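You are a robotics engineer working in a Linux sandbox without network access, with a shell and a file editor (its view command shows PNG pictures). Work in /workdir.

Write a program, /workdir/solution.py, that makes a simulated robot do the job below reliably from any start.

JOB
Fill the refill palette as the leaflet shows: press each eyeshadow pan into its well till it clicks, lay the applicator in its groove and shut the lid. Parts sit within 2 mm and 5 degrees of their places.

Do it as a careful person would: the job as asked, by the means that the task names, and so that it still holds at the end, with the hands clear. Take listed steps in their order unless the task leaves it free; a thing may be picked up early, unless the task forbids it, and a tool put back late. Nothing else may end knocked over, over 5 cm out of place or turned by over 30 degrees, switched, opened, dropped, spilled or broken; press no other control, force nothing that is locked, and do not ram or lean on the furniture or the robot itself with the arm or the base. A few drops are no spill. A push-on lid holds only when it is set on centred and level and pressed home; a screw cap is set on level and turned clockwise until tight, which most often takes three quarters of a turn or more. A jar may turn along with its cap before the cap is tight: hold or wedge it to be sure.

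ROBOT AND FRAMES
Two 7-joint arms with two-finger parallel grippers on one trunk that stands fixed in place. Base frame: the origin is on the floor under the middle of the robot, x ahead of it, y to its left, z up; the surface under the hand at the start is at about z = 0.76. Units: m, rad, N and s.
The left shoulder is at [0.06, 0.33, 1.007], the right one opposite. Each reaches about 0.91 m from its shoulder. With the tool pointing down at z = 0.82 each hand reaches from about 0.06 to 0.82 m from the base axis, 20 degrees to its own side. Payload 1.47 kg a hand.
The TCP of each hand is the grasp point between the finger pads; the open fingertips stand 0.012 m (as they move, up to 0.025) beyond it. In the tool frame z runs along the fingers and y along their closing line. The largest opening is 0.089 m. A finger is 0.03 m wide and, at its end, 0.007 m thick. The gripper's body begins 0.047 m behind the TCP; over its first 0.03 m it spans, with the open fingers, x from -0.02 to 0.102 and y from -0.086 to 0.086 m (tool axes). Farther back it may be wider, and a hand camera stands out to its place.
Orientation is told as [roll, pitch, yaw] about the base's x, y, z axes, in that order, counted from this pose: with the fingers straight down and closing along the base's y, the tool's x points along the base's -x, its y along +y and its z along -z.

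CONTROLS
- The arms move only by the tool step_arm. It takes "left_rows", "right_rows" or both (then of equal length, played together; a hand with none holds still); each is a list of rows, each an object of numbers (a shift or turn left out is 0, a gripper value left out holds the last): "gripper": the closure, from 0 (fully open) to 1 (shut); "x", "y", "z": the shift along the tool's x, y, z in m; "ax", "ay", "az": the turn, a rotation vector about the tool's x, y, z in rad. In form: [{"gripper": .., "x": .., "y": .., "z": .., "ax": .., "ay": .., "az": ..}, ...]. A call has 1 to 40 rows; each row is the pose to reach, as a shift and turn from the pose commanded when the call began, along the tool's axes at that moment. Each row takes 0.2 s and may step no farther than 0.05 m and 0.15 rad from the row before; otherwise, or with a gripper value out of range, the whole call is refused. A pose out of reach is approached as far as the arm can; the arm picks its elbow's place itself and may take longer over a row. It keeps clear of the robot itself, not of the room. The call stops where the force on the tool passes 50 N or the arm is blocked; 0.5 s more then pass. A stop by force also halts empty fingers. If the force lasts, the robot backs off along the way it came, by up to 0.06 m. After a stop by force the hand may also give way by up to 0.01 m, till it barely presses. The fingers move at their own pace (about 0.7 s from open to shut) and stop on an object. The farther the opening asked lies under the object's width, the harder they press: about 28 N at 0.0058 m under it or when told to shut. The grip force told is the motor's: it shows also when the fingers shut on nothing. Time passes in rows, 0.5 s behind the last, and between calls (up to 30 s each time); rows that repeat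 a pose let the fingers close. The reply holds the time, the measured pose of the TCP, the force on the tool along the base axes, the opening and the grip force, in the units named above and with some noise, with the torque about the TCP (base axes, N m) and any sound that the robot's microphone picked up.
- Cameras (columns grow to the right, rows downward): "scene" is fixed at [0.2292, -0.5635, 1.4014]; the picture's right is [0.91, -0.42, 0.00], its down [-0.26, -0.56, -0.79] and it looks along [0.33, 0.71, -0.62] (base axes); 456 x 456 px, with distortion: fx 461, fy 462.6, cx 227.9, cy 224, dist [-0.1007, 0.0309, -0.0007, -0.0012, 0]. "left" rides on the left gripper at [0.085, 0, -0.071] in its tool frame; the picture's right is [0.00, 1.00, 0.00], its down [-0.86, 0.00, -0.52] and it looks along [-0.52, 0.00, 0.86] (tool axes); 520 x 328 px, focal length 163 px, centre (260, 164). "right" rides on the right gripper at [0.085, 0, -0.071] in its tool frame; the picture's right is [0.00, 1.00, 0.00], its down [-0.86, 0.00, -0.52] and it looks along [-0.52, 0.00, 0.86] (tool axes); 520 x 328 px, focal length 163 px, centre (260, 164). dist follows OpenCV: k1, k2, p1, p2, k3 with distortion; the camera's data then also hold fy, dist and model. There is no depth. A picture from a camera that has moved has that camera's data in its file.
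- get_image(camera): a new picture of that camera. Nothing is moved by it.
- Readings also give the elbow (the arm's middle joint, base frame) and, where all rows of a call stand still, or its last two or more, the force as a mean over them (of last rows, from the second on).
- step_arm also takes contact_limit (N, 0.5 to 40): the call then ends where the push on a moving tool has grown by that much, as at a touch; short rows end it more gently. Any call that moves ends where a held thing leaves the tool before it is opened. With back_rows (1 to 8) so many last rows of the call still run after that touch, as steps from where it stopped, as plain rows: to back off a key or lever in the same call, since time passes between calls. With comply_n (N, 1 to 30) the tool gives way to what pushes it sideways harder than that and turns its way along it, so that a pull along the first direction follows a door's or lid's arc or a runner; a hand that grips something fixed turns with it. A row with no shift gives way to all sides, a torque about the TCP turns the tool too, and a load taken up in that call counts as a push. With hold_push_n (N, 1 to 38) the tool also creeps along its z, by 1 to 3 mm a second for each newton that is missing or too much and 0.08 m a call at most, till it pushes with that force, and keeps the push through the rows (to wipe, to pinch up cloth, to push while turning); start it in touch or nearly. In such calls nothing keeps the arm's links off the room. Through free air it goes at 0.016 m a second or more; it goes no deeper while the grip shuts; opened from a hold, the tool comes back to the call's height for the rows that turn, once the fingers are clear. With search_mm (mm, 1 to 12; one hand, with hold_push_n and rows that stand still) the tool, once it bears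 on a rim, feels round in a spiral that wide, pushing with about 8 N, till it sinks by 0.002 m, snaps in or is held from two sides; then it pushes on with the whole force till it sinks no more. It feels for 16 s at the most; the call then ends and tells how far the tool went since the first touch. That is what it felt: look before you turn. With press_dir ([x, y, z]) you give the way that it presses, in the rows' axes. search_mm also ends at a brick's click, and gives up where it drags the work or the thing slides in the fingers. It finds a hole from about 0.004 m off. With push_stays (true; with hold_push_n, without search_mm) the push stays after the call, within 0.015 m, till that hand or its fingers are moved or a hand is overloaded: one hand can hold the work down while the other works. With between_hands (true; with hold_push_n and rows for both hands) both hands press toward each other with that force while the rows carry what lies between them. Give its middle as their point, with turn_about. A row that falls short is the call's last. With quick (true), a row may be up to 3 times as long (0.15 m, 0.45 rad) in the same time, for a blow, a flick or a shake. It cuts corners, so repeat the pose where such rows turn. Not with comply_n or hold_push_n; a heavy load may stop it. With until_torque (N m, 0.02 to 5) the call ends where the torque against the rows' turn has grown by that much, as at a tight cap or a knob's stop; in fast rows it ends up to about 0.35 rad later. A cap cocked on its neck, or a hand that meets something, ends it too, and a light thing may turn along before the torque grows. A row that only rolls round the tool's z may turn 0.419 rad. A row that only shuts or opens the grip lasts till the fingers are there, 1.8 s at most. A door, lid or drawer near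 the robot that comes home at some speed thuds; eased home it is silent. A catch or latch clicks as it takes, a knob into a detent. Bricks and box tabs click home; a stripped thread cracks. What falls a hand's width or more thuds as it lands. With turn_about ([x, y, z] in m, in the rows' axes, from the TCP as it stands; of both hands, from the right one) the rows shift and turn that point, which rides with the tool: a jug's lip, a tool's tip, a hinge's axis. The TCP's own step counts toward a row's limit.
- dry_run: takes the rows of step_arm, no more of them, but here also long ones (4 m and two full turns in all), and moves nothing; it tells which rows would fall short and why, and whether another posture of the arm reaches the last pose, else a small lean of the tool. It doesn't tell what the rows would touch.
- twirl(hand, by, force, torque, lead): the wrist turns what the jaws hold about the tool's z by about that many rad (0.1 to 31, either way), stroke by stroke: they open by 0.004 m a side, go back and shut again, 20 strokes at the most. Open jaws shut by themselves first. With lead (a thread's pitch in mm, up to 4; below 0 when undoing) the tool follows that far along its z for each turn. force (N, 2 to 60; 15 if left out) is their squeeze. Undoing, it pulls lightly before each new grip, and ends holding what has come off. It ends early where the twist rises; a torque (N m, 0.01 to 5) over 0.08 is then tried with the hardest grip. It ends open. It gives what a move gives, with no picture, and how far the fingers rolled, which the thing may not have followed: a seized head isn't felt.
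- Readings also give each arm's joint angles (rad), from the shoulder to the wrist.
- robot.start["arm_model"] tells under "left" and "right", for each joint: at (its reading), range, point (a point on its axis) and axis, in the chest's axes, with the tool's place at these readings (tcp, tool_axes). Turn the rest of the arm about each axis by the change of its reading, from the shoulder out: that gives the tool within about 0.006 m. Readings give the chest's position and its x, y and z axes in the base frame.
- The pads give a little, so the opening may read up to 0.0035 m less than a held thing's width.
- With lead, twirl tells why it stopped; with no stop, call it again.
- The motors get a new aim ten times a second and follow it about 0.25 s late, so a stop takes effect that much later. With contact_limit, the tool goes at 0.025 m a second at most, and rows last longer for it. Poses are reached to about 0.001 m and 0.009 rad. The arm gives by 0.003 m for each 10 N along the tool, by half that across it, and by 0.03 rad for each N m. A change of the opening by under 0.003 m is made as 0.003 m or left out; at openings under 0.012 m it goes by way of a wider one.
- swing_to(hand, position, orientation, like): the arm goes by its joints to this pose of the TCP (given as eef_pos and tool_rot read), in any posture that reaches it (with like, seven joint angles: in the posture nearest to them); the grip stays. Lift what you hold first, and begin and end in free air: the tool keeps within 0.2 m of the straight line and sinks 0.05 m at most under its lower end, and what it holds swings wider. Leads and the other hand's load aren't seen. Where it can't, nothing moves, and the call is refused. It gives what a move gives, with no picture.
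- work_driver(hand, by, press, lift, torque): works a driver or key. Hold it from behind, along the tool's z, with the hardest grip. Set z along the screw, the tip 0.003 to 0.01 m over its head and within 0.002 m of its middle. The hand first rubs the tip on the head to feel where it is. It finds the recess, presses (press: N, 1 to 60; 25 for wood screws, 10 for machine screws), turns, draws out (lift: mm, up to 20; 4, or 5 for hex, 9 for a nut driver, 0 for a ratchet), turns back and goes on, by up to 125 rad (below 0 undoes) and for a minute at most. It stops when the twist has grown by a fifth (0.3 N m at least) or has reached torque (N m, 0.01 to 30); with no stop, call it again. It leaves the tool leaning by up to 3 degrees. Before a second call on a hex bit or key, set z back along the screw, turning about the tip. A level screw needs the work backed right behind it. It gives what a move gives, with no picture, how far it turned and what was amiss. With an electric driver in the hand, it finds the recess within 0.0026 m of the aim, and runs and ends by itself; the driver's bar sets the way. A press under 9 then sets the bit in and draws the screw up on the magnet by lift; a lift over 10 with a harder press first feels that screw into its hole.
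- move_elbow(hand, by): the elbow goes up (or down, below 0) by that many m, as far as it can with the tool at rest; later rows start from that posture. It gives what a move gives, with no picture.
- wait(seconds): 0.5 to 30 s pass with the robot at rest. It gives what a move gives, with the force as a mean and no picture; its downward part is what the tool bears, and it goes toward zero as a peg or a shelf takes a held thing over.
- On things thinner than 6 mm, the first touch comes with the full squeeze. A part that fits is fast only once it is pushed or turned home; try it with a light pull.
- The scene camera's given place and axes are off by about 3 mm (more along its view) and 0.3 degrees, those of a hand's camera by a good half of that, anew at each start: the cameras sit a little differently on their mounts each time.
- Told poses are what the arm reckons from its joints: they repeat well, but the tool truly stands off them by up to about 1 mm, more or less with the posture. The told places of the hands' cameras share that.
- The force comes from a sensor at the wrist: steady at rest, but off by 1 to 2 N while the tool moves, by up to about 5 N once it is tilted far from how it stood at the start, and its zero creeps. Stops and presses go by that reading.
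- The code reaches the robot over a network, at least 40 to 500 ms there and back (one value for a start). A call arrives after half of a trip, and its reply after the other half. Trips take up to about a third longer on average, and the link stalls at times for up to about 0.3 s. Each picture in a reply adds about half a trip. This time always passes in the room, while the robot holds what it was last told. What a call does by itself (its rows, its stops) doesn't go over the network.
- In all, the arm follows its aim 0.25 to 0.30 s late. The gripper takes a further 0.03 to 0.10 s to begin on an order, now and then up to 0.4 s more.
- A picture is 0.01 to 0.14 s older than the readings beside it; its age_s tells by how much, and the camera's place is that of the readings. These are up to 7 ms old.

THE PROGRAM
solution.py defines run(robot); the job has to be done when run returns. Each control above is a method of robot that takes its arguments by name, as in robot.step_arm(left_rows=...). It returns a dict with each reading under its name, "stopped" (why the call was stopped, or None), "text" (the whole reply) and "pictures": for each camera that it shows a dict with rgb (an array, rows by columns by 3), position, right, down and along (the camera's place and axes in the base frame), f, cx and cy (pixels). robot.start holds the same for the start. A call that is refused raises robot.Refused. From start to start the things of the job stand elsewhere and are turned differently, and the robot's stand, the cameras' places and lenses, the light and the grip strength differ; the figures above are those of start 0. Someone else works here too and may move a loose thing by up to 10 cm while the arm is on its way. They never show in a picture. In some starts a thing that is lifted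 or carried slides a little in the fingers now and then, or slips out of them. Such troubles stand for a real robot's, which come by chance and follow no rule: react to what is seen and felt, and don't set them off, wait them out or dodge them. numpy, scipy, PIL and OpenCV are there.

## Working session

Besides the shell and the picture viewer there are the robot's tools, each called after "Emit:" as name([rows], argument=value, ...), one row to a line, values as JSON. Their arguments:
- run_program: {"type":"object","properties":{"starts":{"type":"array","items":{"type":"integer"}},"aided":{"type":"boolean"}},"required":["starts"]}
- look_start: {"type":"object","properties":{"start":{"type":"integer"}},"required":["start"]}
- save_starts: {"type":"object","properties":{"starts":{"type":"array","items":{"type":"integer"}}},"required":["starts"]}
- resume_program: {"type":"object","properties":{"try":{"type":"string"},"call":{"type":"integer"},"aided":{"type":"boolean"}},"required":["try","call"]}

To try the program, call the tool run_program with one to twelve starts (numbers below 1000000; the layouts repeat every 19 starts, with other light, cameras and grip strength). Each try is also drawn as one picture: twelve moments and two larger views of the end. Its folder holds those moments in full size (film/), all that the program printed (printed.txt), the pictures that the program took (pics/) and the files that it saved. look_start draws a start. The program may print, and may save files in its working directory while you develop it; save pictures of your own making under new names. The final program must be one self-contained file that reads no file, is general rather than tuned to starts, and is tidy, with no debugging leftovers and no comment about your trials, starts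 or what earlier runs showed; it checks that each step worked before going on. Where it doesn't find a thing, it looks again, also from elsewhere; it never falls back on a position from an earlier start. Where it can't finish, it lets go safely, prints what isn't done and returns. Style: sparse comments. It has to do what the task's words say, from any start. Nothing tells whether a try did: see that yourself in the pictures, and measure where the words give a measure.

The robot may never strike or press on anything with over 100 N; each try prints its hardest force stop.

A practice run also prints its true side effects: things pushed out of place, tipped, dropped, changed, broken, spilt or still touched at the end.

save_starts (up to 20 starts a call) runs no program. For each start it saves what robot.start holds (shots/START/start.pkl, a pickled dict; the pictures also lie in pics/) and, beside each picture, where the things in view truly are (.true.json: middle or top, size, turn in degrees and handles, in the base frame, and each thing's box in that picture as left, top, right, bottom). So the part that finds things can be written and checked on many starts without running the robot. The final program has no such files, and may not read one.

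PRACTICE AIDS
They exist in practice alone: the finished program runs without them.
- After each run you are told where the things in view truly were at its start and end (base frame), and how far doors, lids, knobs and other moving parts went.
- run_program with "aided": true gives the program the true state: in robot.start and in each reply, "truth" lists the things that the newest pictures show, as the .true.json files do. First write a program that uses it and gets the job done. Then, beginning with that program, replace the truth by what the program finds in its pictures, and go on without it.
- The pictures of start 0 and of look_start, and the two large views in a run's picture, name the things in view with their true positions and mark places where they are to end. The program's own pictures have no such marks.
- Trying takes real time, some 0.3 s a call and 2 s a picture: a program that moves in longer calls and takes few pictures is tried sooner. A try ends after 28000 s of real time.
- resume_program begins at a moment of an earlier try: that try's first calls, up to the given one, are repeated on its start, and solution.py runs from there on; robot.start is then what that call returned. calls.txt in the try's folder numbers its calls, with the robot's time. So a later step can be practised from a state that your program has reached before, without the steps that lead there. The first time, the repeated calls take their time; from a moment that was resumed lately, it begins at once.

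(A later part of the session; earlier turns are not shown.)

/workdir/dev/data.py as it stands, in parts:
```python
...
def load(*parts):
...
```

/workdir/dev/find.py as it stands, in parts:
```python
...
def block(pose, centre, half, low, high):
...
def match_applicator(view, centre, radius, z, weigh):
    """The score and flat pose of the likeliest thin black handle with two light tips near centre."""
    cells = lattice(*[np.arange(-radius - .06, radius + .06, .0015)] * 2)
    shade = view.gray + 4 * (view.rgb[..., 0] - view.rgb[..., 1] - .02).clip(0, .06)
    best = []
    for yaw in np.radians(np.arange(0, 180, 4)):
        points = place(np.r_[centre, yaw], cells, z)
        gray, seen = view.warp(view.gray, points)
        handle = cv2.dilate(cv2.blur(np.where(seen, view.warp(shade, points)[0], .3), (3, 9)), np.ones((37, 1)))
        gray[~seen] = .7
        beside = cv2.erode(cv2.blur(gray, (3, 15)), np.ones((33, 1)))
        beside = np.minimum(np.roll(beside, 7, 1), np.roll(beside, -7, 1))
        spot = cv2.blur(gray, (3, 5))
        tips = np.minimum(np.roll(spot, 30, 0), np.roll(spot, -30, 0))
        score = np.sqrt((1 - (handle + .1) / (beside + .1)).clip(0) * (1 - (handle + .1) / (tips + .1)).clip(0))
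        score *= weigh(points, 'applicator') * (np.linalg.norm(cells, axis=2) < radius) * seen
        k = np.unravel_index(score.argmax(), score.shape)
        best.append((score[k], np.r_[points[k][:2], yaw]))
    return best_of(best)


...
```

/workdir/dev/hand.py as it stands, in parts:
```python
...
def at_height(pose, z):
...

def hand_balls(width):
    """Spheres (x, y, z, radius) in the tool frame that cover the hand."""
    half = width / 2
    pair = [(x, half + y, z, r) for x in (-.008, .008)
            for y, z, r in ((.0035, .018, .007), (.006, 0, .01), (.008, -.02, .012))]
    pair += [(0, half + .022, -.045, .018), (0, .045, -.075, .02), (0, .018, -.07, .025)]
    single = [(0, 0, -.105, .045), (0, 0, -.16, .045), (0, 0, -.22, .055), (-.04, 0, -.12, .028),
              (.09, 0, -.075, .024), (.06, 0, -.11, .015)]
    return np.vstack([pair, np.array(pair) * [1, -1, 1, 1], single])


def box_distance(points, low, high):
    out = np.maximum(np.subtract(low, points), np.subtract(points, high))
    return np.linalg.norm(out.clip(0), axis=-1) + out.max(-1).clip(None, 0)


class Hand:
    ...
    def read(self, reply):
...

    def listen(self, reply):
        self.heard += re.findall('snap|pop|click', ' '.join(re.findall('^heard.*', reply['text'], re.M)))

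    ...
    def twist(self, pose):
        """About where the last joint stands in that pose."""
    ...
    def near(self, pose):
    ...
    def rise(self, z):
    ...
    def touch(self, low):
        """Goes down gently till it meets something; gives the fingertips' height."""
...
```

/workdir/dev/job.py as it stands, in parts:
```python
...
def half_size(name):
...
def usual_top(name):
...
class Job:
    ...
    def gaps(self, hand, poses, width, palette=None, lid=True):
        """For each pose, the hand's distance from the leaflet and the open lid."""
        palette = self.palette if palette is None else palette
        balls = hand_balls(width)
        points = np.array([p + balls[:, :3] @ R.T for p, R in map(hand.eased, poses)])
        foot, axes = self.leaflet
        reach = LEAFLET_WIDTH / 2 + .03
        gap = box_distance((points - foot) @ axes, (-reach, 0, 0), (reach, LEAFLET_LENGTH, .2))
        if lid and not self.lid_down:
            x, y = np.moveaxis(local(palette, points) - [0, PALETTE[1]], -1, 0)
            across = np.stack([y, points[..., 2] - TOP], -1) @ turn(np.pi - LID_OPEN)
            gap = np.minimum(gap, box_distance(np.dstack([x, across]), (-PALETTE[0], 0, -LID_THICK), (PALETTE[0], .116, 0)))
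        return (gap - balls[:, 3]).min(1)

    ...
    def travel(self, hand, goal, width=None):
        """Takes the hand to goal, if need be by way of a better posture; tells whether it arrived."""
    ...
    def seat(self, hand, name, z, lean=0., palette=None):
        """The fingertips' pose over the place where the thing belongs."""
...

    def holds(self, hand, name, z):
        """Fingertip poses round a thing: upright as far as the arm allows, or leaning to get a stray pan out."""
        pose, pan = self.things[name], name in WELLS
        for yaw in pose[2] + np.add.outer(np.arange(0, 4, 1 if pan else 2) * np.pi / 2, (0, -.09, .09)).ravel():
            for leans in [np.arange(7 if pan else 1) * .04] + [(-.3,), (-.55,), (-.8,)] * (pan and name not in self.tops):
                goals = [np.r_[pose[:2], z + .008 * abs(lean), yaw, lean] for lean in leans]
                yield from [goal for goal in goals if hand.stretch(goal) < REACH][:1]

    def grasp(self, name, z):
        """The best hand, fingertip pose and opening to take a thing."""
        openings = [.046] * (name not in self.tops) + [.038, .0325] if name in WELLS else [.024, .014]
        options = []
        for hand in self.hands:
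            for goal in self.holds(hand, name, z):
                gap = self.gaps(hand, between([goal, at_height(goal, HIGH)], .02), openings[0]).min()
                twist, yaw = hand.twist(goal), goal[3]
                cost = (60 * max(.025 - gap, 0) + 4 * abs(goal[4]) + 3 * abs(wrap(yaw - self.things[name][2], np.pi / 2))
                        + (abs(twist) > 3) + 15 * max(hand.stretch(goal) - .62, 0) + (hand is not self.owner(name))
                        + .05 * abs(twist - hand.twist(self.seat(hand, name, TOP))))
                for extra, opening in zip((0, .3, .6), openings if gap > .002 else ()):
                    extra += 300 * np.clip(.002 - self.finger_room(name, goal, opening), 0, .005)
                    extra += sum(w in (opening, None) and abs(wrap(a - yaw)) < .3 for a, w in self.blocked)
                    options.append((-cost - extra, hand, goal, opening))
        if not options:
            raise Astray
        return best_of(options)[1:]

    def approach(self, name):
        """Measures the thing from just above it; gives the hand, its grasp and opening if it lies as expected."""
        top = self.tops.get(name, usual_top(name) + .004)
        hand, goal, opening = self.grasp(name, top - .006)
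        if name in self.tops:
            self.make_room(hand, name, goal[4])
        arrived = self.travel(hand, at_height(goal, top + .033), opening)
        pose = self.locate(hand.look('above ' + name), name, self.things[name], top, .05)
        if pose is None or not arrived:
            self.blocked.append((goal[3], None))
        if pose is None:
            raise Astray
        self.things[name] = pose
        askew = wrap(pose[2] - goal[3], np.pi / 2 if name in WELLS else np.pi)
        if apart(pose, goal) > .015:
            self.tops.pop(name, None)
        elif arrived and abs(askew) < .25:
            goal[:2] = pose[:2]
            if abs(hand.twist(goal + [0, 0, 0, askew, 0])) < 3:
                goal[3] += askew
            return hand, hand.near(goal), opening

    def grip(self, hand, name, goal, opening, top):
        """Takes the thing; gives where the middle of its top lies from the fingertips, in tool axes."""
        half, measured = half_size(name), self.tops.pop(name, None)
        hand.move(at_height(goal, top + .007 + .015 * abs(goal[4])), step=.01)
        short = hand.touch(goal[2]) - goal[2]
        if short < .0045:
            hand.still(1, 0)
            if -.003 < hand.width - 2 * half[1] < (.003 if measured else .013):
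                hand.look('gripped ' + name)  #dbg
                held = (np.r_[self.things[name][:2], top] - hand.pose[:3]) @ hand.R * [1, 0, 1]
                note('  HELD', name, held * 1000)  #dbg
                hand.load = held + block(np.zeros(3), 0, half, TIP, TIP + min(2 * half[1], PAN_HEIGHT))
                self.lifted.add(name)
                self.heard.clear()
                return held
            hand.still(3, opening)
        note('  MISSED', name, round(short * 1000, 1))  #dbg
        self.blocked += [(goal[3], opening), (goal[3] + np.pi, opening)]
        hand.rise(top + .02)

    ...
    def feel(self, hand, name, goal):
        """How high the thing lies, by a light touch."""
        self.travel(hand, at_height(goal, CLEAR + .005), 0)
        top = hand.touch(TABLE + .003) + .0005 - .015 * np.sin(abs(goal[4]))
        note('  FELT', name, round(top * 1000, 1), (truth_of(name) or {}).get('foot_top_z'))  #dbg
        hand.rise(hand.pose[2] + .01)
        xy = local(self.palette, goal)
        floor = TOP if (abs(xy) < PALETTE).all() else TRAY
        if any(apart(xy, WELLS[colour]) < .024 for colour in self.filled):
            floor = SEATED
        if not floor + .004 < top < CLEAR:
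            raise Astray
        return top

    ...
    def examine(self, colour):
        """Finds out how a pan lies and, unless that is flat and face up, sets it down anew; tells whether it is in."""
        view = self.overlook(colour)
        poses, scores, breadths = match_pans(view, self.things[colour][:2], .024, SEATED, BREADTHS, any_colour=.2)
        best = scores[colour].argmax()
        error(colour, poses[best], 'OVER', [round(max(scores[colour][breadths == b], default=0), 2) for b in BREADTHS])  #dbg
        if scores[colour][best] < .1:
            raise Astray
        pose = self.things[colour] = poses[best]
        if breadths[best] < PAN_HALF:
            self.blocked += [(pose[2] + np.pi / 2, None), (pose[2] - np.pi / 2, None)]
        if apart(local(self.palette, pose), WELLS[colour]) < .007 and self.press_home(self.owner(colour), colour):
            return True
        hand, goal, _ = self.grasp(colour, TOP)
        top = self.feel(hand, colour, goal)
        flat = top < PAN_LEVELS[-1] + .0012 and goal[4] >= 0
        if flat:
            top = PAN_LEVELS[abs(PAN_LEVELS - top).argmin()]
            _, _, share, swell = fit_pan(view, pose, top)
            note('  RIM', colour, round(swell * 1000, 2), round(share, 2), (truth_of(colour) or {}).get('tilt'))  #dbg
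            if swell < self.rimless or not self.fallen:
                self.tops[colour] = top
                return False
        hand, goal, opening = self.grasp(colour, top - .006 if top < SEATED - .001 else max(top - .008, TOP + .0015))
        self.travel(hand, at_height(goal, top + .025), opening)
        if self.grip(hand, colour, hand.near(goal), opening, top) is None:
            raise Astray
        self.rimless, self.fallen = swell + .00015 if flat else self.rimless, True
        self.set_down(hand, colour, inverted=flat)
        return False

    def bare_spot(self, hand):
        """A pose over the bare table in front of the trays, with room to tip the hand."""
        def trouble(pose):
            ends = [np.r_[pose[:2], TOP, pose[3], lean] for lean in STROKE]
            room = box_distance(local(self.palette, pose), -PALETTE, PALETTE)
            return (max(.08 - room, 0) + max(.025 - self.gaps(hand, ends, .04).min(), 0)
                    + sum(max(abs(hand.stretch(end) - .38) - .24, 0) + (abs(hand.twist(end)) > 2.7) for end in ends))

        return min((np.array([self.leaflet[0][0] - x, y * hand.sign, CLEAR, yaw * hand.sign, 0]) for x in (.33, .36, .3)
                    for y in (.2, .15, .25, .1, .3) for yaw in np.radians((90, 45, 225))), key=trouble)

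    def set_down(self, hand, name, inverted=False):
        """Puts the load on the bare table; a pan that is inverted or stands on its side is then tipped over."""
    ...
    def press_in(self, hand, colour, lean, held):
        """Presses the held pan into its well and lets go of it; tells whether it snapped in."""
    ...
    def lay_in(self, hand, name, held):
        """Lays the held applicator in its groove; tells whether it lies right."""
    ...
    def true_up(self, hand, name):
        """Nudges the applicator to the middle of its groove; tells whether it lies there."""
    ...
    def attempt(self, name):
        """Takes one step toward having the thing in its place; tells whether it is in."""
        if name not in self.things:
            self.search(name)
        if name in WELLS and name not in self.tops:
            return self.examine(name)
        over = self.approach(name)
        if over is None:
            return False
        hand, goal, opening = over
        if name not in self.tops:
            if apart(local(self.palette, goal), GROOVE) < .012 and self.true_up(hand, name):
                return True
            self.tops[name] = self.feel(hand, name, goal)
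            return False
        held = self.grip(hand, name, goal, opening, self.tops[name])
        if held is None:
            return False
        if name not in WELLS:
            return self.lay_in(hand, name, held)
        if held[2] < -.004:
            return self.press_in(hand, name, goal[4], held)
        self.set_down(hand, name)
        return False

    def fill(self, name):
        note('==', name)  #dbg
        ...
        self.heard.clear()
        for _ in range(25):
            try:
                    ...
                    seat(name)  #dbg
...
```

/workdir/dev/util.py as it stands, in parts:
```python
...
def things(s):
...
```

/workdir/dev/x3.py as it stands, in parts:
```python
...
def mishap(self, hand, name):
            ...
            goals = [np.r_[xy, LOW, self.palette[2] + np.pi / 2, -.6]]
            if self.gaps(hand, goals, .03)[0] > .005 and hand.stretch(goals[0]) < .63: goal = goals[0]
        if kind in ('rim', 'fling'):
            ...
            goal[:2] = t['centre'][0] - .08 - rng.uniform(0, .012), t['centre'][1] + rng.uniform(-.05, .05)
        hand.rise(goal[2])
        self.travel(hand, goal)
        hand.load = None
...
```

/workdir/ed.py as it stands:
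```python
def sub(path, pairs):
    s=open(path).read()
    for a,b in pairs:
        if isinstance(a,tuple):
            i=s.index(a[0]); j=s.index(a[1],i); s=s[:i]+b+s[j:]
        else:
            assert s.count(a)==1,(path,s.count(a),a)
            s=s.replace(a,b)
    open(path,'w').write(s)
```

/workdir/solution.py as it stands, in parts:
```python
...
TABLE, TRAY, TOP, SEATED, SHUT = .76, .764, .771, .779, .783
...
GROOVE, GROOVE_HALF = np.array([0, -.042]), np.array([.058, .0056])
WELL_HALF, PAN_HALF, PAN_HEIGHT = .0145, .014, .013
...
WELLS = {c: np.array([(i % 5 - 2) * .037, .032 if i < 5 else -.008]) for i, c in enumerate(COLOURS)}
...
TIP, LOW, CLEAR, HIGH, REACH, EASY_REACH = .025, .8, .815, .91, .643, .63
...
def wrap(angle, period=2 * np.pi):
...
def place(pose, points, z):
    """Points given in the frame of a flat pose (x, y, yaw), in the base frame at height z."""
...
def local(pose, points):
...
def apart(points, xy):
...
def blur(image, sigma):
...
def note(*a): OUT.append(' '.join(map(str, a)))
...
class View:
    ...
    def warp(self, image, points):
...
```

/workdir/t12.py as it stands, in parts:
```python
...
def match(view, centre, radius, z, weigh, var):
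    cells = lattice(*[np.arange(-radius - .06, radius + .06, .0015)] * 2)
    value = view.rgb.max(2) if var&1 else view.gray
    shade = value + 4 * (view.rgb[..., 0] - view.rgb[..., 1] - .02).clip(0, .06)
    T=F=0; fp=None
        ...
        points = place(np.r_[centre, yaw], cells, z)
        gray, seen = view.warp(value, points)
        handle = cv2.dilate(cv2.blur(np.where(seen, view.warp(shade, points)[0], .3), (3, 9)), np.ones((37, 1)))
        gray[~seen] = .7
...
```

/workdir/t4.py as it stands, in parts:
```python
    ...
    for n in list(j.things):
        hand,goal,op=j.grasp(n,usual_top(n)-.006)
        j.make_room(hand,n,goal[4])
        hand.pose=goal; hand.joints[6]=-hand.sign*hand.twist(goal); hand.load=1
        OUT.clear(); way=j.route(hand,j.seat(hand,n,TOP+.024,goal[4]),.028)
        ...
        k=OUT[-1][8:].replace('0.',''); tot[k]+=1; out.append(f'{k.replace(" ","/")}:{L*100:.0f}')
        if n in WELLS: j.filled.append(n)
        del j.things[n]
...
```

```bash
cd /workdir && python - <<'E'
from ed import sub
sub('dev/find.py',[
("    shade = view.gray + 4 *","    value = view.rgb.max(2)\n    shade = value + 4 *"),
("        gray, seen = view.warp(view.gray, points)\n        handle","        gray, seen = view.warp(value, points)\n        handle"),
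("cv2.erode(cv2.blur(gray, (3, 15)), np.ones((33, 1)))","cv2.erode(cv2.blur(gray, (3, 25)), np.ones((23, 1)))"),
])
sub('dev/job.py',[
("        balls = hand_balls(width)\n","        balls = hand.balls(width)\n"),
("hand's distance from the leaflet and the open lid","distance of the hand and its load from the leaflet and the open lid"),
("    def holds(self, hand, name, z):","    def holds(self, hand, name, z, oblong):"),
("np.arange(0, 4, 1 if pan else 2) * np.pi / 2","np.arange(0, 4, 1 + oblong) * np.pi / 2"),
("    def grasp(self, name, z):","    def grasp(self, name, z, oblong):"),
("self.holds(hand, name, z):","self.holds(hand, name, z, oblong):"),
("                        + .05 * abs(twist - hand.twist(self.seat(hand, name, TOP))))\n",
 "                        + .05 * abs(twist - hand.twist(self.seat(hand, name, TOP)))\n                        + 2 * (goal[4] >= 0 and len(self.blocked) > 1))\n"),
("extra += sum(w in (opening, None) and abs(wrap(a - yaw)) < .3 for a, w in self.blocked)",
 "extra += sum(abs(wrap(a - yaw, np.pi if w else 2 * np.pi)) < .3\n                                 for a, w in self.blocked if w in (opening, None))"),
("self.grasp(name, top - .006)\n","self.grasp(name, top - .006, name not in WELLS)\n"),
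("        short = hand.touch(goal[2]) - goal[2]\n        if short < .0045:\n","        if hand.touch(goal[2]) < top - .0038 + .008 * abs(goal[4]):\n"),
("        note('  MISSED', name, round(short * 1000, 1))  #dbg\n        self.blocked += [(goal[3], opening), (goal[3] + np.pi, opening)]\n",
 "        note('  MISSED', name, round((top - hand.pose[2]) * 1000, 1), goal[4])  #dbg\n        self.blocked.append((goal[3], opening if goal[4] >= 0 else None))\n"),
("floor + .004 < top","floor + .0022 < top"),
("""        pose = self.things[colour] = poses[best]
        if breadths[best] < PAN_HALF:
            self.blocked += [(pose[2] + np.pi / 2, None), (pose[2] - np.pi / 2, None)]
""","""        pose, oblong = poses[best], breadths[best] < PAN_HALF
        self.things[colour] = pose
"""),
("self.grasp(colour, TOP)\n","self.grasp(colour, TOP, oblong)\n"),
(("        hand, goal, opening = self.grasp(colour, top - .006 if","    def bare_spot"),'''        depth = top - .006 if top < SEATED - .001 else max(top - .008, TOP + .0015)
        hand, goal, opening = self.grasp(colour, depth, oblong)
        self.travel(hand, at_height(goal, top + .025), opening)
        if self.grip(hand, colour, hand.near(goal), opening, top) is not None:
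            self.rimless, self.fallen = swell + .00015 if flat else self.rimless, True
            self.set_down(hand, colour, inverted=flat)
        elif scores[colour][best] < .6:
            raise Astray
        return False

'''),
(("        if name not in self.tops:\n            if apart(local","    def fill("),'''        if name not in self.tops:
            top = self.feel(hand, name, goal)
            if top < SEATED - .002 and apart(local(self.palette, goal), GROOVE) < .012 and self.true_up(hand, name):
                return True
            self.tops[name] = top
            return False
        held = self.grip(hand, name, goal, opening, self.tops[name])
        if held is None:
            return False
        return self.press_in(hand, name, goal[4], held) if name in WELLS else self.lay_in(hand, name, held)

'''),
("for _ in range(25):","for _ in range(35):"),
])
sub('dev/hand.py',[
(("def hand_balls(","def box_distance"),""),
("    def listen(self, reply):",'''    def balls(self, width):
        """Spheres (x, y, z, radius) in the tool frame that cover the hand and its load."""
        half = width / 2
        pair = [(x, half + y, z, r) for x in (-.008, .008)
                for y, z, r in ((.0035, .018, .007), (.006, 0, .01), (.008, -.02, .012))]
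        pair += [(0, half + .022, -.045, .018), (0, .045, -.075, .02), (0, .018, -.07, .025)]
        single = [(0, 0, -.105, .045), (0, 0, -.16, .045), (0, 0, -.22, .055), (-.04, 0, -.12, .028),
                  (.09, 0, -.075, .024), (.06, 0, -.11, .015)]
        if self.load is not None:
            single += [(k * x, y, z, 0) for x, y, z in self.load for k in (1, .7, .4)]
        return np.vstack([pair, np.array(pair) * [1, -1, 1, 1], single])

    def listen(self, reply):'''),
])
sub('dev/x3.py',[("            if self.gaps(hand, goals","            if self.gaps(hand, goals"),("        hand.rise(goal[2])\n","        if name not in WELLS and kind == 'wells': goal[:2] = place(self.palette, (rng.uniform(-.05, .05), rng.uniform(-.04, 0)), 0)[:2]; goal[3] += rng.uniform(-.3, .3)\n        hand.rise(goal[2])\n")])
s=open('t4.py').read().replace("j.grasp(n,usual_top(n)-.006)","j.grasp(n,usual_top(n)-.006,n not in WELLS)").replace("hand.load=1","hand.load=np.array([0,0,-.006])+block(np.zeros(3),0,half_size(n),TIP,TIP+.013)").replace("        if n in WELLS: j.filled","        hand.load=None\n        if n in WELLS: j.filled"); open('t4.py','w').write(s)
E
sh build.sh && cat dev/x3.py >> solution.py && python -m py_compile solution.py; python t4.py | cut -c1-200
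```

```text
0 815/2:27 8/0:29 815/2:39 8/0:33 8/2:49 815/2:22 8/0:25 8/2:31 8/0:20 8/0:25 8/0:16 2s
1 8/0:18 8/0:31 8/2:32 8/0:30 8/0:37 8/0:12 8/0:29 8/0:20 8/0:18 8/0:17 8/0:21 1s
2 8/0:26 815/2:36 8/0:29 815/2:31 8/0:35 8/0:18 8/2:40 8/0:19 8/2:22 8/0:13 8/2:35 3s
3 S-60 8/2:36 8/2:30 8/2:30 8/2:41 8/2:27 8/2:39 8/2:30 8/0:19 8/2:26 8/2:40 8/0:25 1s
4 S-150 8/0:42 91/0:27 8/0:36 91/0:30 8/0:35 8/0:36 91/0:32 8/0:28 8/2:33 91/0:24 91/0:28 5s
5 S-40 8/2:37 8/2:34 8/0:26 8/2:46 8/2:28 8/2:32 8/2:33 8/0:20 8/2:38 8/2:42 8/2:33 1s
6 S-60 83/2:72 8/0:28 83/2:55 8/0:35 83/2:54 815/2:67 8/0:23 83/2:55 8/0:22 8/0:26 8/0:19 5s
7 S-60 8/0:31 83/2:39 8/0:30 83/2:38 8/0:35 8/0:25 815/2:43 8/0:21 815/2:31 8/0:23 815/2:33 3s
8 S-30 83/2:59 8/0:25 83/2:48 8/0:33 83/2:46 83/2:61 8/0:21 8/2:48 8/0:19 8/0:25 8/0:15 6s
9 S-50 8/0:32 83/2:56 8/0:28 83/2:37 8/0:31 8/0:27 815/2:39 8/0:19 83/2:60 8/2:22 86/2:56 4s
10 S-60 8/0:31 83/2:55 8/0:26 83/2:74 8/0:27 8/0:26 83/2:62 8/0:17 8/2:64 91/0:24 815/2:62 6s
11 8/2:34 8/2:23 8/0:25 8/2:41 8/2:25 8/0:23 8/0:23 8/0:18 8/0:25 8/2:35 8/0:23 1s
12 S-50 8/2:47 8/0:23 8/2:33 8/2:40 8/2:30 83/2:36 8/0:23 8/2:34 8/0:25 8/2:36 8/0:22 2s
13 8/2:41 8/0:24 8/2:33 8/2:41 8/2:30 8/2:43 8/0:23 8/2:27 8/0:25 8/2:35 8/0:23 1s
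14 S-70 8/2:39 8/2:31 8/0:27 8/2:43 8/2:29 8/2:34 8/2:31 8/0:21 8/2:32 8/2:42 8/0:25 1s
15 8/0:23 8/2:41 8/0:28 8/2:35 8/0:36 8/0:15 8/2:36 8/0:20 8/2:27 8/0:15 8/2:34 1s
16 83/2:64 8/0:30 83/2:48 8/0:38 83/2:46 83/2:60 8/0:27 83/2:48 8/0:24 8/0:30 8/0:19 5s
17 83/2:57 8/0:26 815/2:44 8/0:33 83/2:37 83/2:54 8/0:21 83/2:38 8/0:20 8/0:25 8/0:16 5s
18 83/2:56 8/0:26 83/2:44 8/0:34 83/2:42 8/2:57 8/0:21 8/2:44 8/0:21 8/0:25 8/0:18 4s
Counter({'8 0': 100, '8 2': 61, '83 2': 29, '815 2': 12, '91 0': 6, '86 2': 1})
```

```bash
cd /workdir && ls && wc -l dev/*.py && cat build.sh && ls runs | tail -20
```

```text
__pycache__
build.sh
dev
dev_bak1
dev_bak2
dev_bak3
ed.py
ev.sh
ev2.sh
pics
runs
shots
show.py
sm.sh
solution.py
start0
t.py
t1.py
t10.py
t11.py
t12.py
t2.py
t3.py
t4.py
t5.py
t6.py
t7.py
t8.py
t9.py
tab.py
v
    45 dev/base.py
    13 dev/data.py
    35 dev/dbg.py
    28 dev/e1.py
    36 dev/e2.py
    51 dev/e3.py
    67 dev/e4.py
    57 dev/e5.py
     6 dev/e6.py
   198 dev/find.py
   199 dev/hand.py
    70 dev/head.py
   658 dev/job.py
    72 dev/m1.py
    26 dev/util.py
    42 dev/v0.py
    61 dev/v1.py
    71 dev/view.py
    17 dev/x1.py
    23 dev/x2.py
    40 dev/x3.py
  1815 total
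cd /workdir/dev
if [ "$1" = final ]; then cat head.py view.py find.py hand.py job.py | grep -v '#dbg' > ../solution.py; else cat head.py dbg.py view.py find.py hand.py job.py > ../solution.py; fi
python -m py_compile ../solution.py
015_start42
015_start43
015_start45
015_start47
015_start48
015_start52
016_start45
016_start52
016_start53
016_start54
016_start55
016_start56
017_start0
018_start53
018_start55
019_start53
019_start55
020_start42
020_start55
020_start56
```

```bash
cd /workdir && cat dev/head.py dev/dbg.py dev/view.py dev/hand.py
```

```text
import contextlib
import re

import cv2
import numpy as np
from scipy.ndimage import gaussian_filter1d
from scipy.optimize import least_squares
from scipy.spatial.transform import Rotation

TABLE, TRAY, TOP, SEATED, SHUT = .76, .764, .771, .779, .783
PALETTE = np.array([.098, .056])
GROOVE, GROOVE_HALF = np.array([0, -.042]), np.array([.058, .0056])
WELL_HALF, PAN_HALF, PAN_HEIGHT = .0145, .014, .013
BREADTHS = PAN_HALF, .0105, PAN_HEIGHT / 2
PAN_LEVELS = np.array([TABLE, TRAY]) + PAN_HEIGHT
APPLICATOR_HALF = np.array([.055, .0044])
# Tints relative to the tablecloth, in the leaflet's order: the row by the hinge, then the front row.
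COLOURS = {'cream': (1.26, 1.26, 1.19), 'yellow': (1.22, 1.04, .24), 'orange': (1.18, .63, .28),
           'red': (.92, .24, .30), 'pink': (1.25, .83, 1.13), 'green': (.42, .82, .41), 'teal': (.18, .9, 1.),
           'blue': (.26, .4, .97), 'purple': (.66, .36, .98), 'brown': (.45, .32, .26)}
STEEL = np.array([.94, 1, 1.14])
WELLS = {c: np.array([(i % 5 - 2) * .037, .032 if i < 5 else -.008]) for i, c in enumerate(COLOURS)}
PLACES = {**WELLS, 'applicator': GROOVE}
LEAFLET_WIDTH, LEAFLET_LENGTH, LEAFLET_SLOPE, TABLE_DEPTH = .42, .297, 1.1, .425
LID_OPEN, LID_LENGTH, LID_THICK = np.radians(105), .112, .012
TIP, LOW, CLEAR, HIGH, REACH, EASY_REACH = .025, .8, .815, .91, .643, .63
STROKE = .35, -1.
# Without the steel rim of its face, a pan's colour reaches out farther than this.
RIMLESS = .0004
ALL_WAYS = np.radians(np.arange(0, 360, 4))
DOWN = np.diag([-1., 1., -1.])


def wrap(angle, period=2 * np.pi):
    return (angle + period / 2) % period - period / 2


def turn(angle):
    return np.array([[np.cos(angle), -np.sin(angle)], [np.sin(angle), np.cos(angle)]])


def place(pose, points, z):
    """Points given in the frame of a flat pose (x, y, yaw), in the base frame at height z."""
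    xy = pose[:2] + np.asarray(points) @ turn(pose[2]).T
    return np.concatenate([xy, np.broadcast_to(z, xy.shape[:-1])[..., None]], -1)


def local(pose, points):
    return (np.asarray(points)[..., :2] - pose[:2]) @ turn(pose[2])


def apart(points, xy):
    return np.linalg.norm(np.asarray(points)[..., :2] - xy[:2], axis=-1)


def attitude(yaw, lean=0.):
    return Rotation.from_euler('yz', [-lean, yaw]).as_matrix() @ DOWN


def lattice(xs, ys):
    return np.stack(np.meshgrid(xs, ys, indexing='ij'), -1)


def best_of(matches):
    return max(matches, key=lambda match: match[0])


def blur(image, sigma):
    return cv2.GaussianBlur(image, (0, 0), sigma)


import pickle, traceback
LOG, TRUE, OUT = [], {}, []
np.set_printoptions(precision=1, suppress=True, linewidth=200)
def note(*a): OUT.append(' '.join(map(str, a)))
def trace(h, n, how):
    r = h.reply
    extra = [l for l in r['text'].split('\n') if not l.startswith(('left_', 'right_', 'chest', 'clock', 'right joints', 'left joints'))]
    note(f"    {h.side[0]} t{r['clock']} n{n} {h.pose[:3]*1000} y{np.degrees(h.pose[3]):.1f} l{np.degrees(h.pose[4]):.1f} j{h.joints[[0,1,2]]}{-h.sign*h.joints[6]:.2f} f{h.force} w{h.width*1000:.1f}", how or '', ' | '.join(extra)[:260])
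def keep(tag, h, r, view):
    r = dict(r); r.update(arm=(h.p, h.R, h.width), side=h.side, trim=h.lift, shift=view.side, white=view.white, filled=list(JOB[0].filled), pal=JOB[0].palette, load=h.load, leaflet=JOB[0].leaflet)
    LOG.append((tag, r)); note(f'  look {len(LOG)-1} {tag} side {view.side*1000:.1f}')
    for t in r.get('truth', []):
        n = t['name']
        if 'centre' not in t or not ('eyeshadow' in n or 'refill' in n): continue
        o = TRUE.get(n)
        if n.split()[0] in JOB[0].filled and o and abs(o['centre'][2] - t['centre'][2]) < .002: o = None
        if o and (np.linalg.norm(np.subtract(o['centre'], t['centre'])) > .004 or o.get('now') != t.get('now')) and (h.load is None or np.linalg.norm(t['centre'] - h.pose[:3]) > .02) and np.linalg.norm(np.subtract(o['centre'], t['centre'])[:2]) + abs(o['centre'][2] - t['centre'][2]) * (o['centre'][2] < .785) + ('lid' in n) > .004: note('  TRUTH', n, o['centre'], '->', t['centre'], t.get('yaw'), t.get('tilt'), t.get('now', ''))
        TRUE[n] = t
def error(name, pose, *more):
    t = TRUE.get({'palette': 'refill palette', 'applicator': 'eyeshadow applicator'}.get(name, name + ' eyeshadow pan'))
    per = {'palette': 360, 'applicator': 180}.get(name, 90)
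    note('  found', name, pose * [1000, 1000, 57.3], 'err', t and np.r_[(pose[:2] - t['centre'][:2]) * 1000, wrap(np.degrees(pose[2]) - t['yaw'], per)], *more)
def seat(name):
    t, p = TRUE.get('eyeshadow applicator' if name == 'applicator' else name + ' eyeshadow pan'), TRUE.get('refill palette')
    if t and p: note('  SEAT', name, (local(np.r_[p['centre'][:2], np.radians(p['yaw'])], t['centre']) - WELLS.get(name, GROOVE)) * 1000, t['centre'][2], t.get('tilt'))
JOB = []
def dump():
    with open('log.pkl', 'wb') as f: pickle.dump(LOG, f)
    with open('trace.txt', 'w') as f: f.write('\n'.join(OUT) + '\n')

def inhand(hand, name, held):
    t = truth_of(name)
    if t: note('  INHAND', name, ((t['centre'] - hand.pose[:3]) @ hand.R - held - [0, 0, .0065 if name in WELLS else .0044]) * 1000, 'tilt', t.get('tilt'))
def truth_of(name): return TRUE.get({'palette': 'refill palette', 'applicator': 'eyeshadow applicator'}.get(name, name + ' eyeshadow pan'))

class View:
    """A hand camera's picture, white-balanced, with the hand itself masked out."""

    def __init__(self, picture, p, R, width, lift=0., side=0., white=None):
        self.R = Rotation.from_matrix(np.c_[picture['right'], picture['down'], picture['along']]).as_matrix()
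        self.told = np.array(picture['position'])
        self.p = self.told + side * self.R[:, 0] + [0, 0, lift]
        self.f, self.centre = picture['f'], np.array([picture['cx'], picture['cy']]) - .5
        self.tool, self.side = (p, R, width), side
        rgb = picture['rgb'].astype(np.float32)
        self.white = np.median(rgb[:len(rgb) // 2:4, ::4].reshape(-1, 3), 0).clip(1) if white is None else white
        self.rgb = rgb / self.white
        self.gray = self.rgb.mean(2)
        self.free = np.ones(rgb.shape[:2], np.float32)
        self.free[int(.86 * len(rgb)):] = 0
        tip = fingertip(width)
        for sign in (-1, 1):
            for part in (((0, tip), (.007, tip), (.012, -.012), (-.001, -.03)),
                         ((.012, -.012), (.034, -.034), (.034, -.045), (-.003, -.045))):
                corners = [(x, sign * (width / 2 + y), z) for y, z in part for x in (-.015, .016)]
                self.hide(p + np.array(corners) @ R.T)

    def hide(self, corners):
        hull = cv2.convexHull(self.pixels(corners).round().clip(-2000, 2000).astype(np.int32))
        cv2.fillConvexPoly(self.free, hull, 0)
        cv2.polylines(self.free, [hull], True, 0, 2)

    def pixels(self, points):
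        d = (points - self.p) @ self.R
        return d[..., :2] / np.maximum(d[..., 2:], 1e-3) * self.f + self.centre

    def sample(self, image, uv):
        return cv2.remap(image, uv.astype(np.float32), None, cv2.INTER_LINEAR)

    def warp(self, image, points):
        uv = self.pixels(points)
        return self.sample(image, uv), self.sample(self.free, uv) > .99


def fingertip(width):
    return np.interp(width, [0, .015, .028, .045, .06, .089], [.0243, .025, .025, .0235, .021, .012])


def leaflet_axes(yaw):
    c, s = np.cos(LEAFLET_SLOPE), np.sin(LEAFLET_SLOPE)
    return Rotation.from_euler('z', yaw).as_matrix() @ np.array([[0, 1, 0], [c, 0, s], [s, 0, -c]]).T


def find_leaflet(pairs):
    """Sweeps a leaning plane through pairs of views; gives its score, the middle of its foot and its axes."""
    step = .004
    across = np.arange(-.6, .6, step)
    sheet = lattice(across, np.arange(.01, LEAFLET_LENGTH, step))

    def match(x, yaw):
        axes = leaflet_axes(yaw)
        points = [x, 0, TABLE] + sheet @ axes[:, :2].T
        strips = 0
        for pair in pairs:
            (p, seen_p), (q, seen_q) = (view.warp(view.gray, points) for view in pair)
            p, q = (np.gradient(blur(image, 1), axis=0) for image in (p, q))
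            alike = blur(p * q, 3) / np.sqrt((blur(p * p, 3) + 1e-4) * (blur(q * q, 3) + 1e-4))
            strips += ((alike - .6).clip(0) * seen_p * seen_q).sum(1)
        total = np.convolve(np.sqrt(strips), np.ones(int(LEAFLET_WIDTH / step)), 'same')
        middle = across[total >= .98 * total.max()].mean()
        return total.max(), x, yaw, [x, 0, TABLE] + middle * axes[:, 0], axes

    best = best_of(match(x, yaw) for x in np.arange(.55, 1, .008) for yaw in (-.1, -.05, 0, .05, .1))
    best = best_of(match(best[1] + dx, best[2] + da) for dx in np.arange(-2, 3) * .003 for da in (-.02, 0, .02))
    return best[0], best[3], best[4]


class Unfinished(Exception):
    pass


class Dropped(Exception):
    pass


class Astray(Exception):
    """A thing is not to be had where it seemed to lie."""


def frame(pose):
    """The TCP's place and axes for a fingertip pose (x, y, z, yaw, lean)."""
    R = attitude(*pose[3:])
    return pose[:3] - TIP * R[:, 2], R


def at_height(pose, z):
    return np.r_[pose[:2], z, pose[3:]]


def between(poses, step=.04):
    """Steps through the poses, with each corner twice so that the arm does not cut it."""
    way = []
    for a, b in zip(poses, poses[1:]):
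        n = max(np.linalg.norm((b - a)[:3]) / step, np.linalg.norm((b - a)[3:]) / .125)
        way += list(np.linspace(a, b, int(n) + 2)) if n > .02 else []
    return way + [poses[-1]]


def box_distance(points, low, high):
    out = np.maximum(np.subtract(low, points), np.subtract(points, high))
    return np.linalg.norm(out.clip(0), axis=-1) + out.max(-1).clip(None, 0)


class Hand:
    def __init__(self, robot, side, heard):
        self.robot, self.side, self.heard = robot, side, heard
        self.sign = 1 if side == 'left' else -1
        start = robot.start
        self.shoulder = start['chest position'] + np.dot(start['arm_model'][side]['point'][0], start['chest axes'])
        self.lift, self.white, self.offsets = 0., None, []
        self.parked, self.load, self.pose = False, None, np.zeros(5)
        self.read(start)

    def read(self, reply):
        side = self.side
        self.p = np.array(reply[side + '_eef_pos'])
        R = self.R = Rotation.from_euler('xyz', reply[side + '_tool_rot']).as_matrix() @ DOWN
        self.pose = self.near([*self.p + TIP * R[:, 2], np.arctan2(-R[0, 1], R[1, 1]), np.arctan2(-R[2, 0], -R[2, 2])])
        self.width, self.joints = reply[side + '_gripper_width'], np.array(reply[side + '_joint angles'])
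        self.stopped = reply.get('stopped')
        self.listen(reply)
        self.reply, self.force = reply, np.array(reply[side + '_contact_force'])  #dbg

    def balls(self, width):
        """Spheres (x, y, z, radius) in the tool frame that cover the hand and its load."""
        half = width / 2
        pair = [(x, half + y, z, r) for x in (-.008, .008)
                for y, z, r in ((.0035, .018, .007), (.006, 0, .01), (.008, -.02, .012))]
        pair += [(0, half + .022, -.045, .018), (0, .045, -.075, .02), (0, .018, -.07, .025)]
        single = [(0, 0, -.105, .045), (0, 0, -.16, .045), (0, 0, -.22, .055), (-.04, 0, -.12, .028),
                  (.09, 0, -.075, .024), (.06, 0, -.11, .015)]
        if self.load is not None:
            single += [(k * x, y, z, 0) for x, y, z in self.load for k in (1, .7, .4)]
        return np.vstack([pair, np.array(pair) * [1, -1, 1, 1], single])

    def listen(self, reply):
        self.heard += re.findall('snap|pop|click', ' '.join(re.findall('^heard.*', reply['text'], re.M)))

    def stretch(self, pose):
        """How long the arm must be from shoulder to wrist."""
        p, R = frame(pose)
        d = p - .2468 * R[:, 2] - self.shoulder
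        along = d @ R[:, 2]
        return np.hypot(along, np.sqrt(d @ d - along ** 2) - .076)

    def twist(self, pose):
        """About where the last joint stands in that pose."""
        p, R = frame(pose)
        d = (p - self.shoulder) @ R
        return -np.arctan2(d[1], d[0])

    def near(self, pose):
        return np.r_[pose[:3], self.pose[3] + wrap(pose[3] - self.pose[3]), pose[4]]

    def wound(self, pose):
        """The pose with its yaw counted the way round that the last joint can go."""
        pose = self.near(pose)
        miss = -self.sign * self.joints[6] - self.twist(pose) - (pose[3] - self.pose[3])
        pose[3] += 2 * np.pi * round(miss / (2 * np.pi))
        return pose

    def eased(self, pose):
        """The pose's frame, tilted outward where the arm would be too short otherwise."""
        R = attitude(*pose[3:])
        out = (pose[:3] - self.shoulder) * [1, 1, 0]
        tilt = max(self.stretch(pose) - REACH, 0) / .26
        R = Rotation.from_rotvec(np.cross([0, 0, -tilt], out / np.linalg.norm(out))).as_matrix() @ R
        return pose[:3] - TIP * R[:, 2], R

    def play(self, frames, width=None, **how):
        steps = [(self.p, self.R)]
        for p, R in frames:
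            q, S = steps[-1]
            spin = Rotation.from_matrix(S.T @ R).as_rotvec()
            n = int(max(np.linalg.norm(p - q) / .048, np.linalg.norm(spin) / .145)) + 1
            steps += [(q + (p - q) * k / n, S @ Rotation.from_rotvec(spin * k / n).as_matrix()) for k in range(1, n + 1)]
        rows = []
        for p, R in steps[1:41]:
            row = np.r_[(p - self.p) @ self.R, Rotation.from_matrix(self.R.T @ R).as_rotvec()]
            rows.append(dict(zip(('x', 'y', 'z', 'ax', 'ay', 'az'), row.tolist())))
        if width is not None:
            for row, opening in zip(rows, np.resize(width, len(rows))):
                row['gripper'] = float(np.clip(1 - opening / .0895, 0, 1))
        self.read(self.robot.step_arm(**{self.side + '_rows': rows}, **how))
        trace(self, len(rows), how)  #dbg
        if self.load is not None and self.width < .005:
            self.load = None
            raise Dropped(self.pose[:2])

    def move(self, *poses, width=None, step=.04, **how):
        """Goes through the poses; tells whether it arrived."""
        self.parked = False
        way = between([self.pose, *poses], step)[1:] or [poses[-1]]
        while way:
            count = sum(np.cumsum([abs(b[3] - a[3]) for a, b in zip([self.pose] + way, way[:34])]) < 2.9)
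            self.play([self.eased(pose) for pose in way[:count]], width, **how)
            if self.stopped or np.linalg.norm(self.pose[:3] - way[count - 1][:3]) > .01:
                return False
            way = way[count:]
        return np.linalg.norm(self.pose[:3] - poses[-1][:3]) < .004 and abs(self.pose[3] - poses[-1][3]) < .04

    def straighten(self):
        """Brings the elbow over the line from shoulder to wrist, from where the arm reaches farthest."""
        if abs(self.joints[2]) > .5:
            out = self.p - self.shoulder
            like = [-self.sign * np.arctan2(out[1], out[0]), -.48, 0, self.joints[3], 0, 1.15, self.joints[6]]
            angles = Rotation.from_matrix(self.R @ DOWN).as_euler('xyz')
            try:
                self.read(self.robot.swing_to(hand=self.side, position=self.p.tolist(), orientation=angles.tolist(),
                                              like=[float(angle) for angle in like]))
            except self.robot.Refused:
                self.read(self.robot.move_elbow(hand=self.side, by=.2))
            trace(self, 0, 'STRAIGHTEN')  #dbg

    def rise(self, z):
        self.move(at_height(self.pose, max(z, self.pose[2])), step=.01)

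    def touch(self, low):
        """Goes down gently till it meets something; gives the fingertips' height."""
        self.move(at_height(self.pose, low), step=.004, contact_limit=3)
        return self.pose[2]

    def let_go(self):
        self.load = None
        self.still(3, self.width + .0038)

    def snapped(self):
        return self.heard[-1:] == ['snap']

    def still(self, rows, width=None, **how):
        self.play([(self.p, self.R)] * rows, width, **how)

    def push(self, force):
        """Presses down; the line slants toward the shoulder, since the arm gives outward under load."""
        inward = (self.shoulder - self.p) * [1, 1, 0]
        way = .22 * inward / np.linalg.norm(inward) - [0, 0, 1]
        self.play([(self.p + depth * way, self.R) for depth in np.arange(1, 17) * .002], contact_limit=force)

    def tip_over(self, z):
        """Takes the pan between the open fingers at height z, and stands it on its next side."""
        start, end = (np.r_[self.pose[:2], LOW, self.pose[3], lean] for lean in STROKE)
        self.rise(LOW)
        self.move(start, width=.04)
        self.touch(z)
        self.still(1, 0)
        if abs(self.width - 2 * PAN_HALF) < .003:
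            self.move(at_height(start, z + .015), at_height(end, z + .02), step=.01)
            self.touch(TABLE + .01)
        self.look('tipped')  #dbg
        self.let_go()

    def look(self, tag=''):
        reply = self.robot.get_image(camera=self.side)
        self.listen(reply)
        picture = reply['pictures'][self.side]
        tool = self.p, self.R, self.width
        plain = View(picture, *tool, white=self.white)
        self.white = plain.white
        self.offsets.append(finger_offset(plain))
        view = View(picture, *tool, self.lift, np.median(self.offsets), self.white)
        keep(tag, self, reply, view)  #dbg
        if self.load is not None:
            view.hide(self.p + self.load @ self.R.T)
        return view
```

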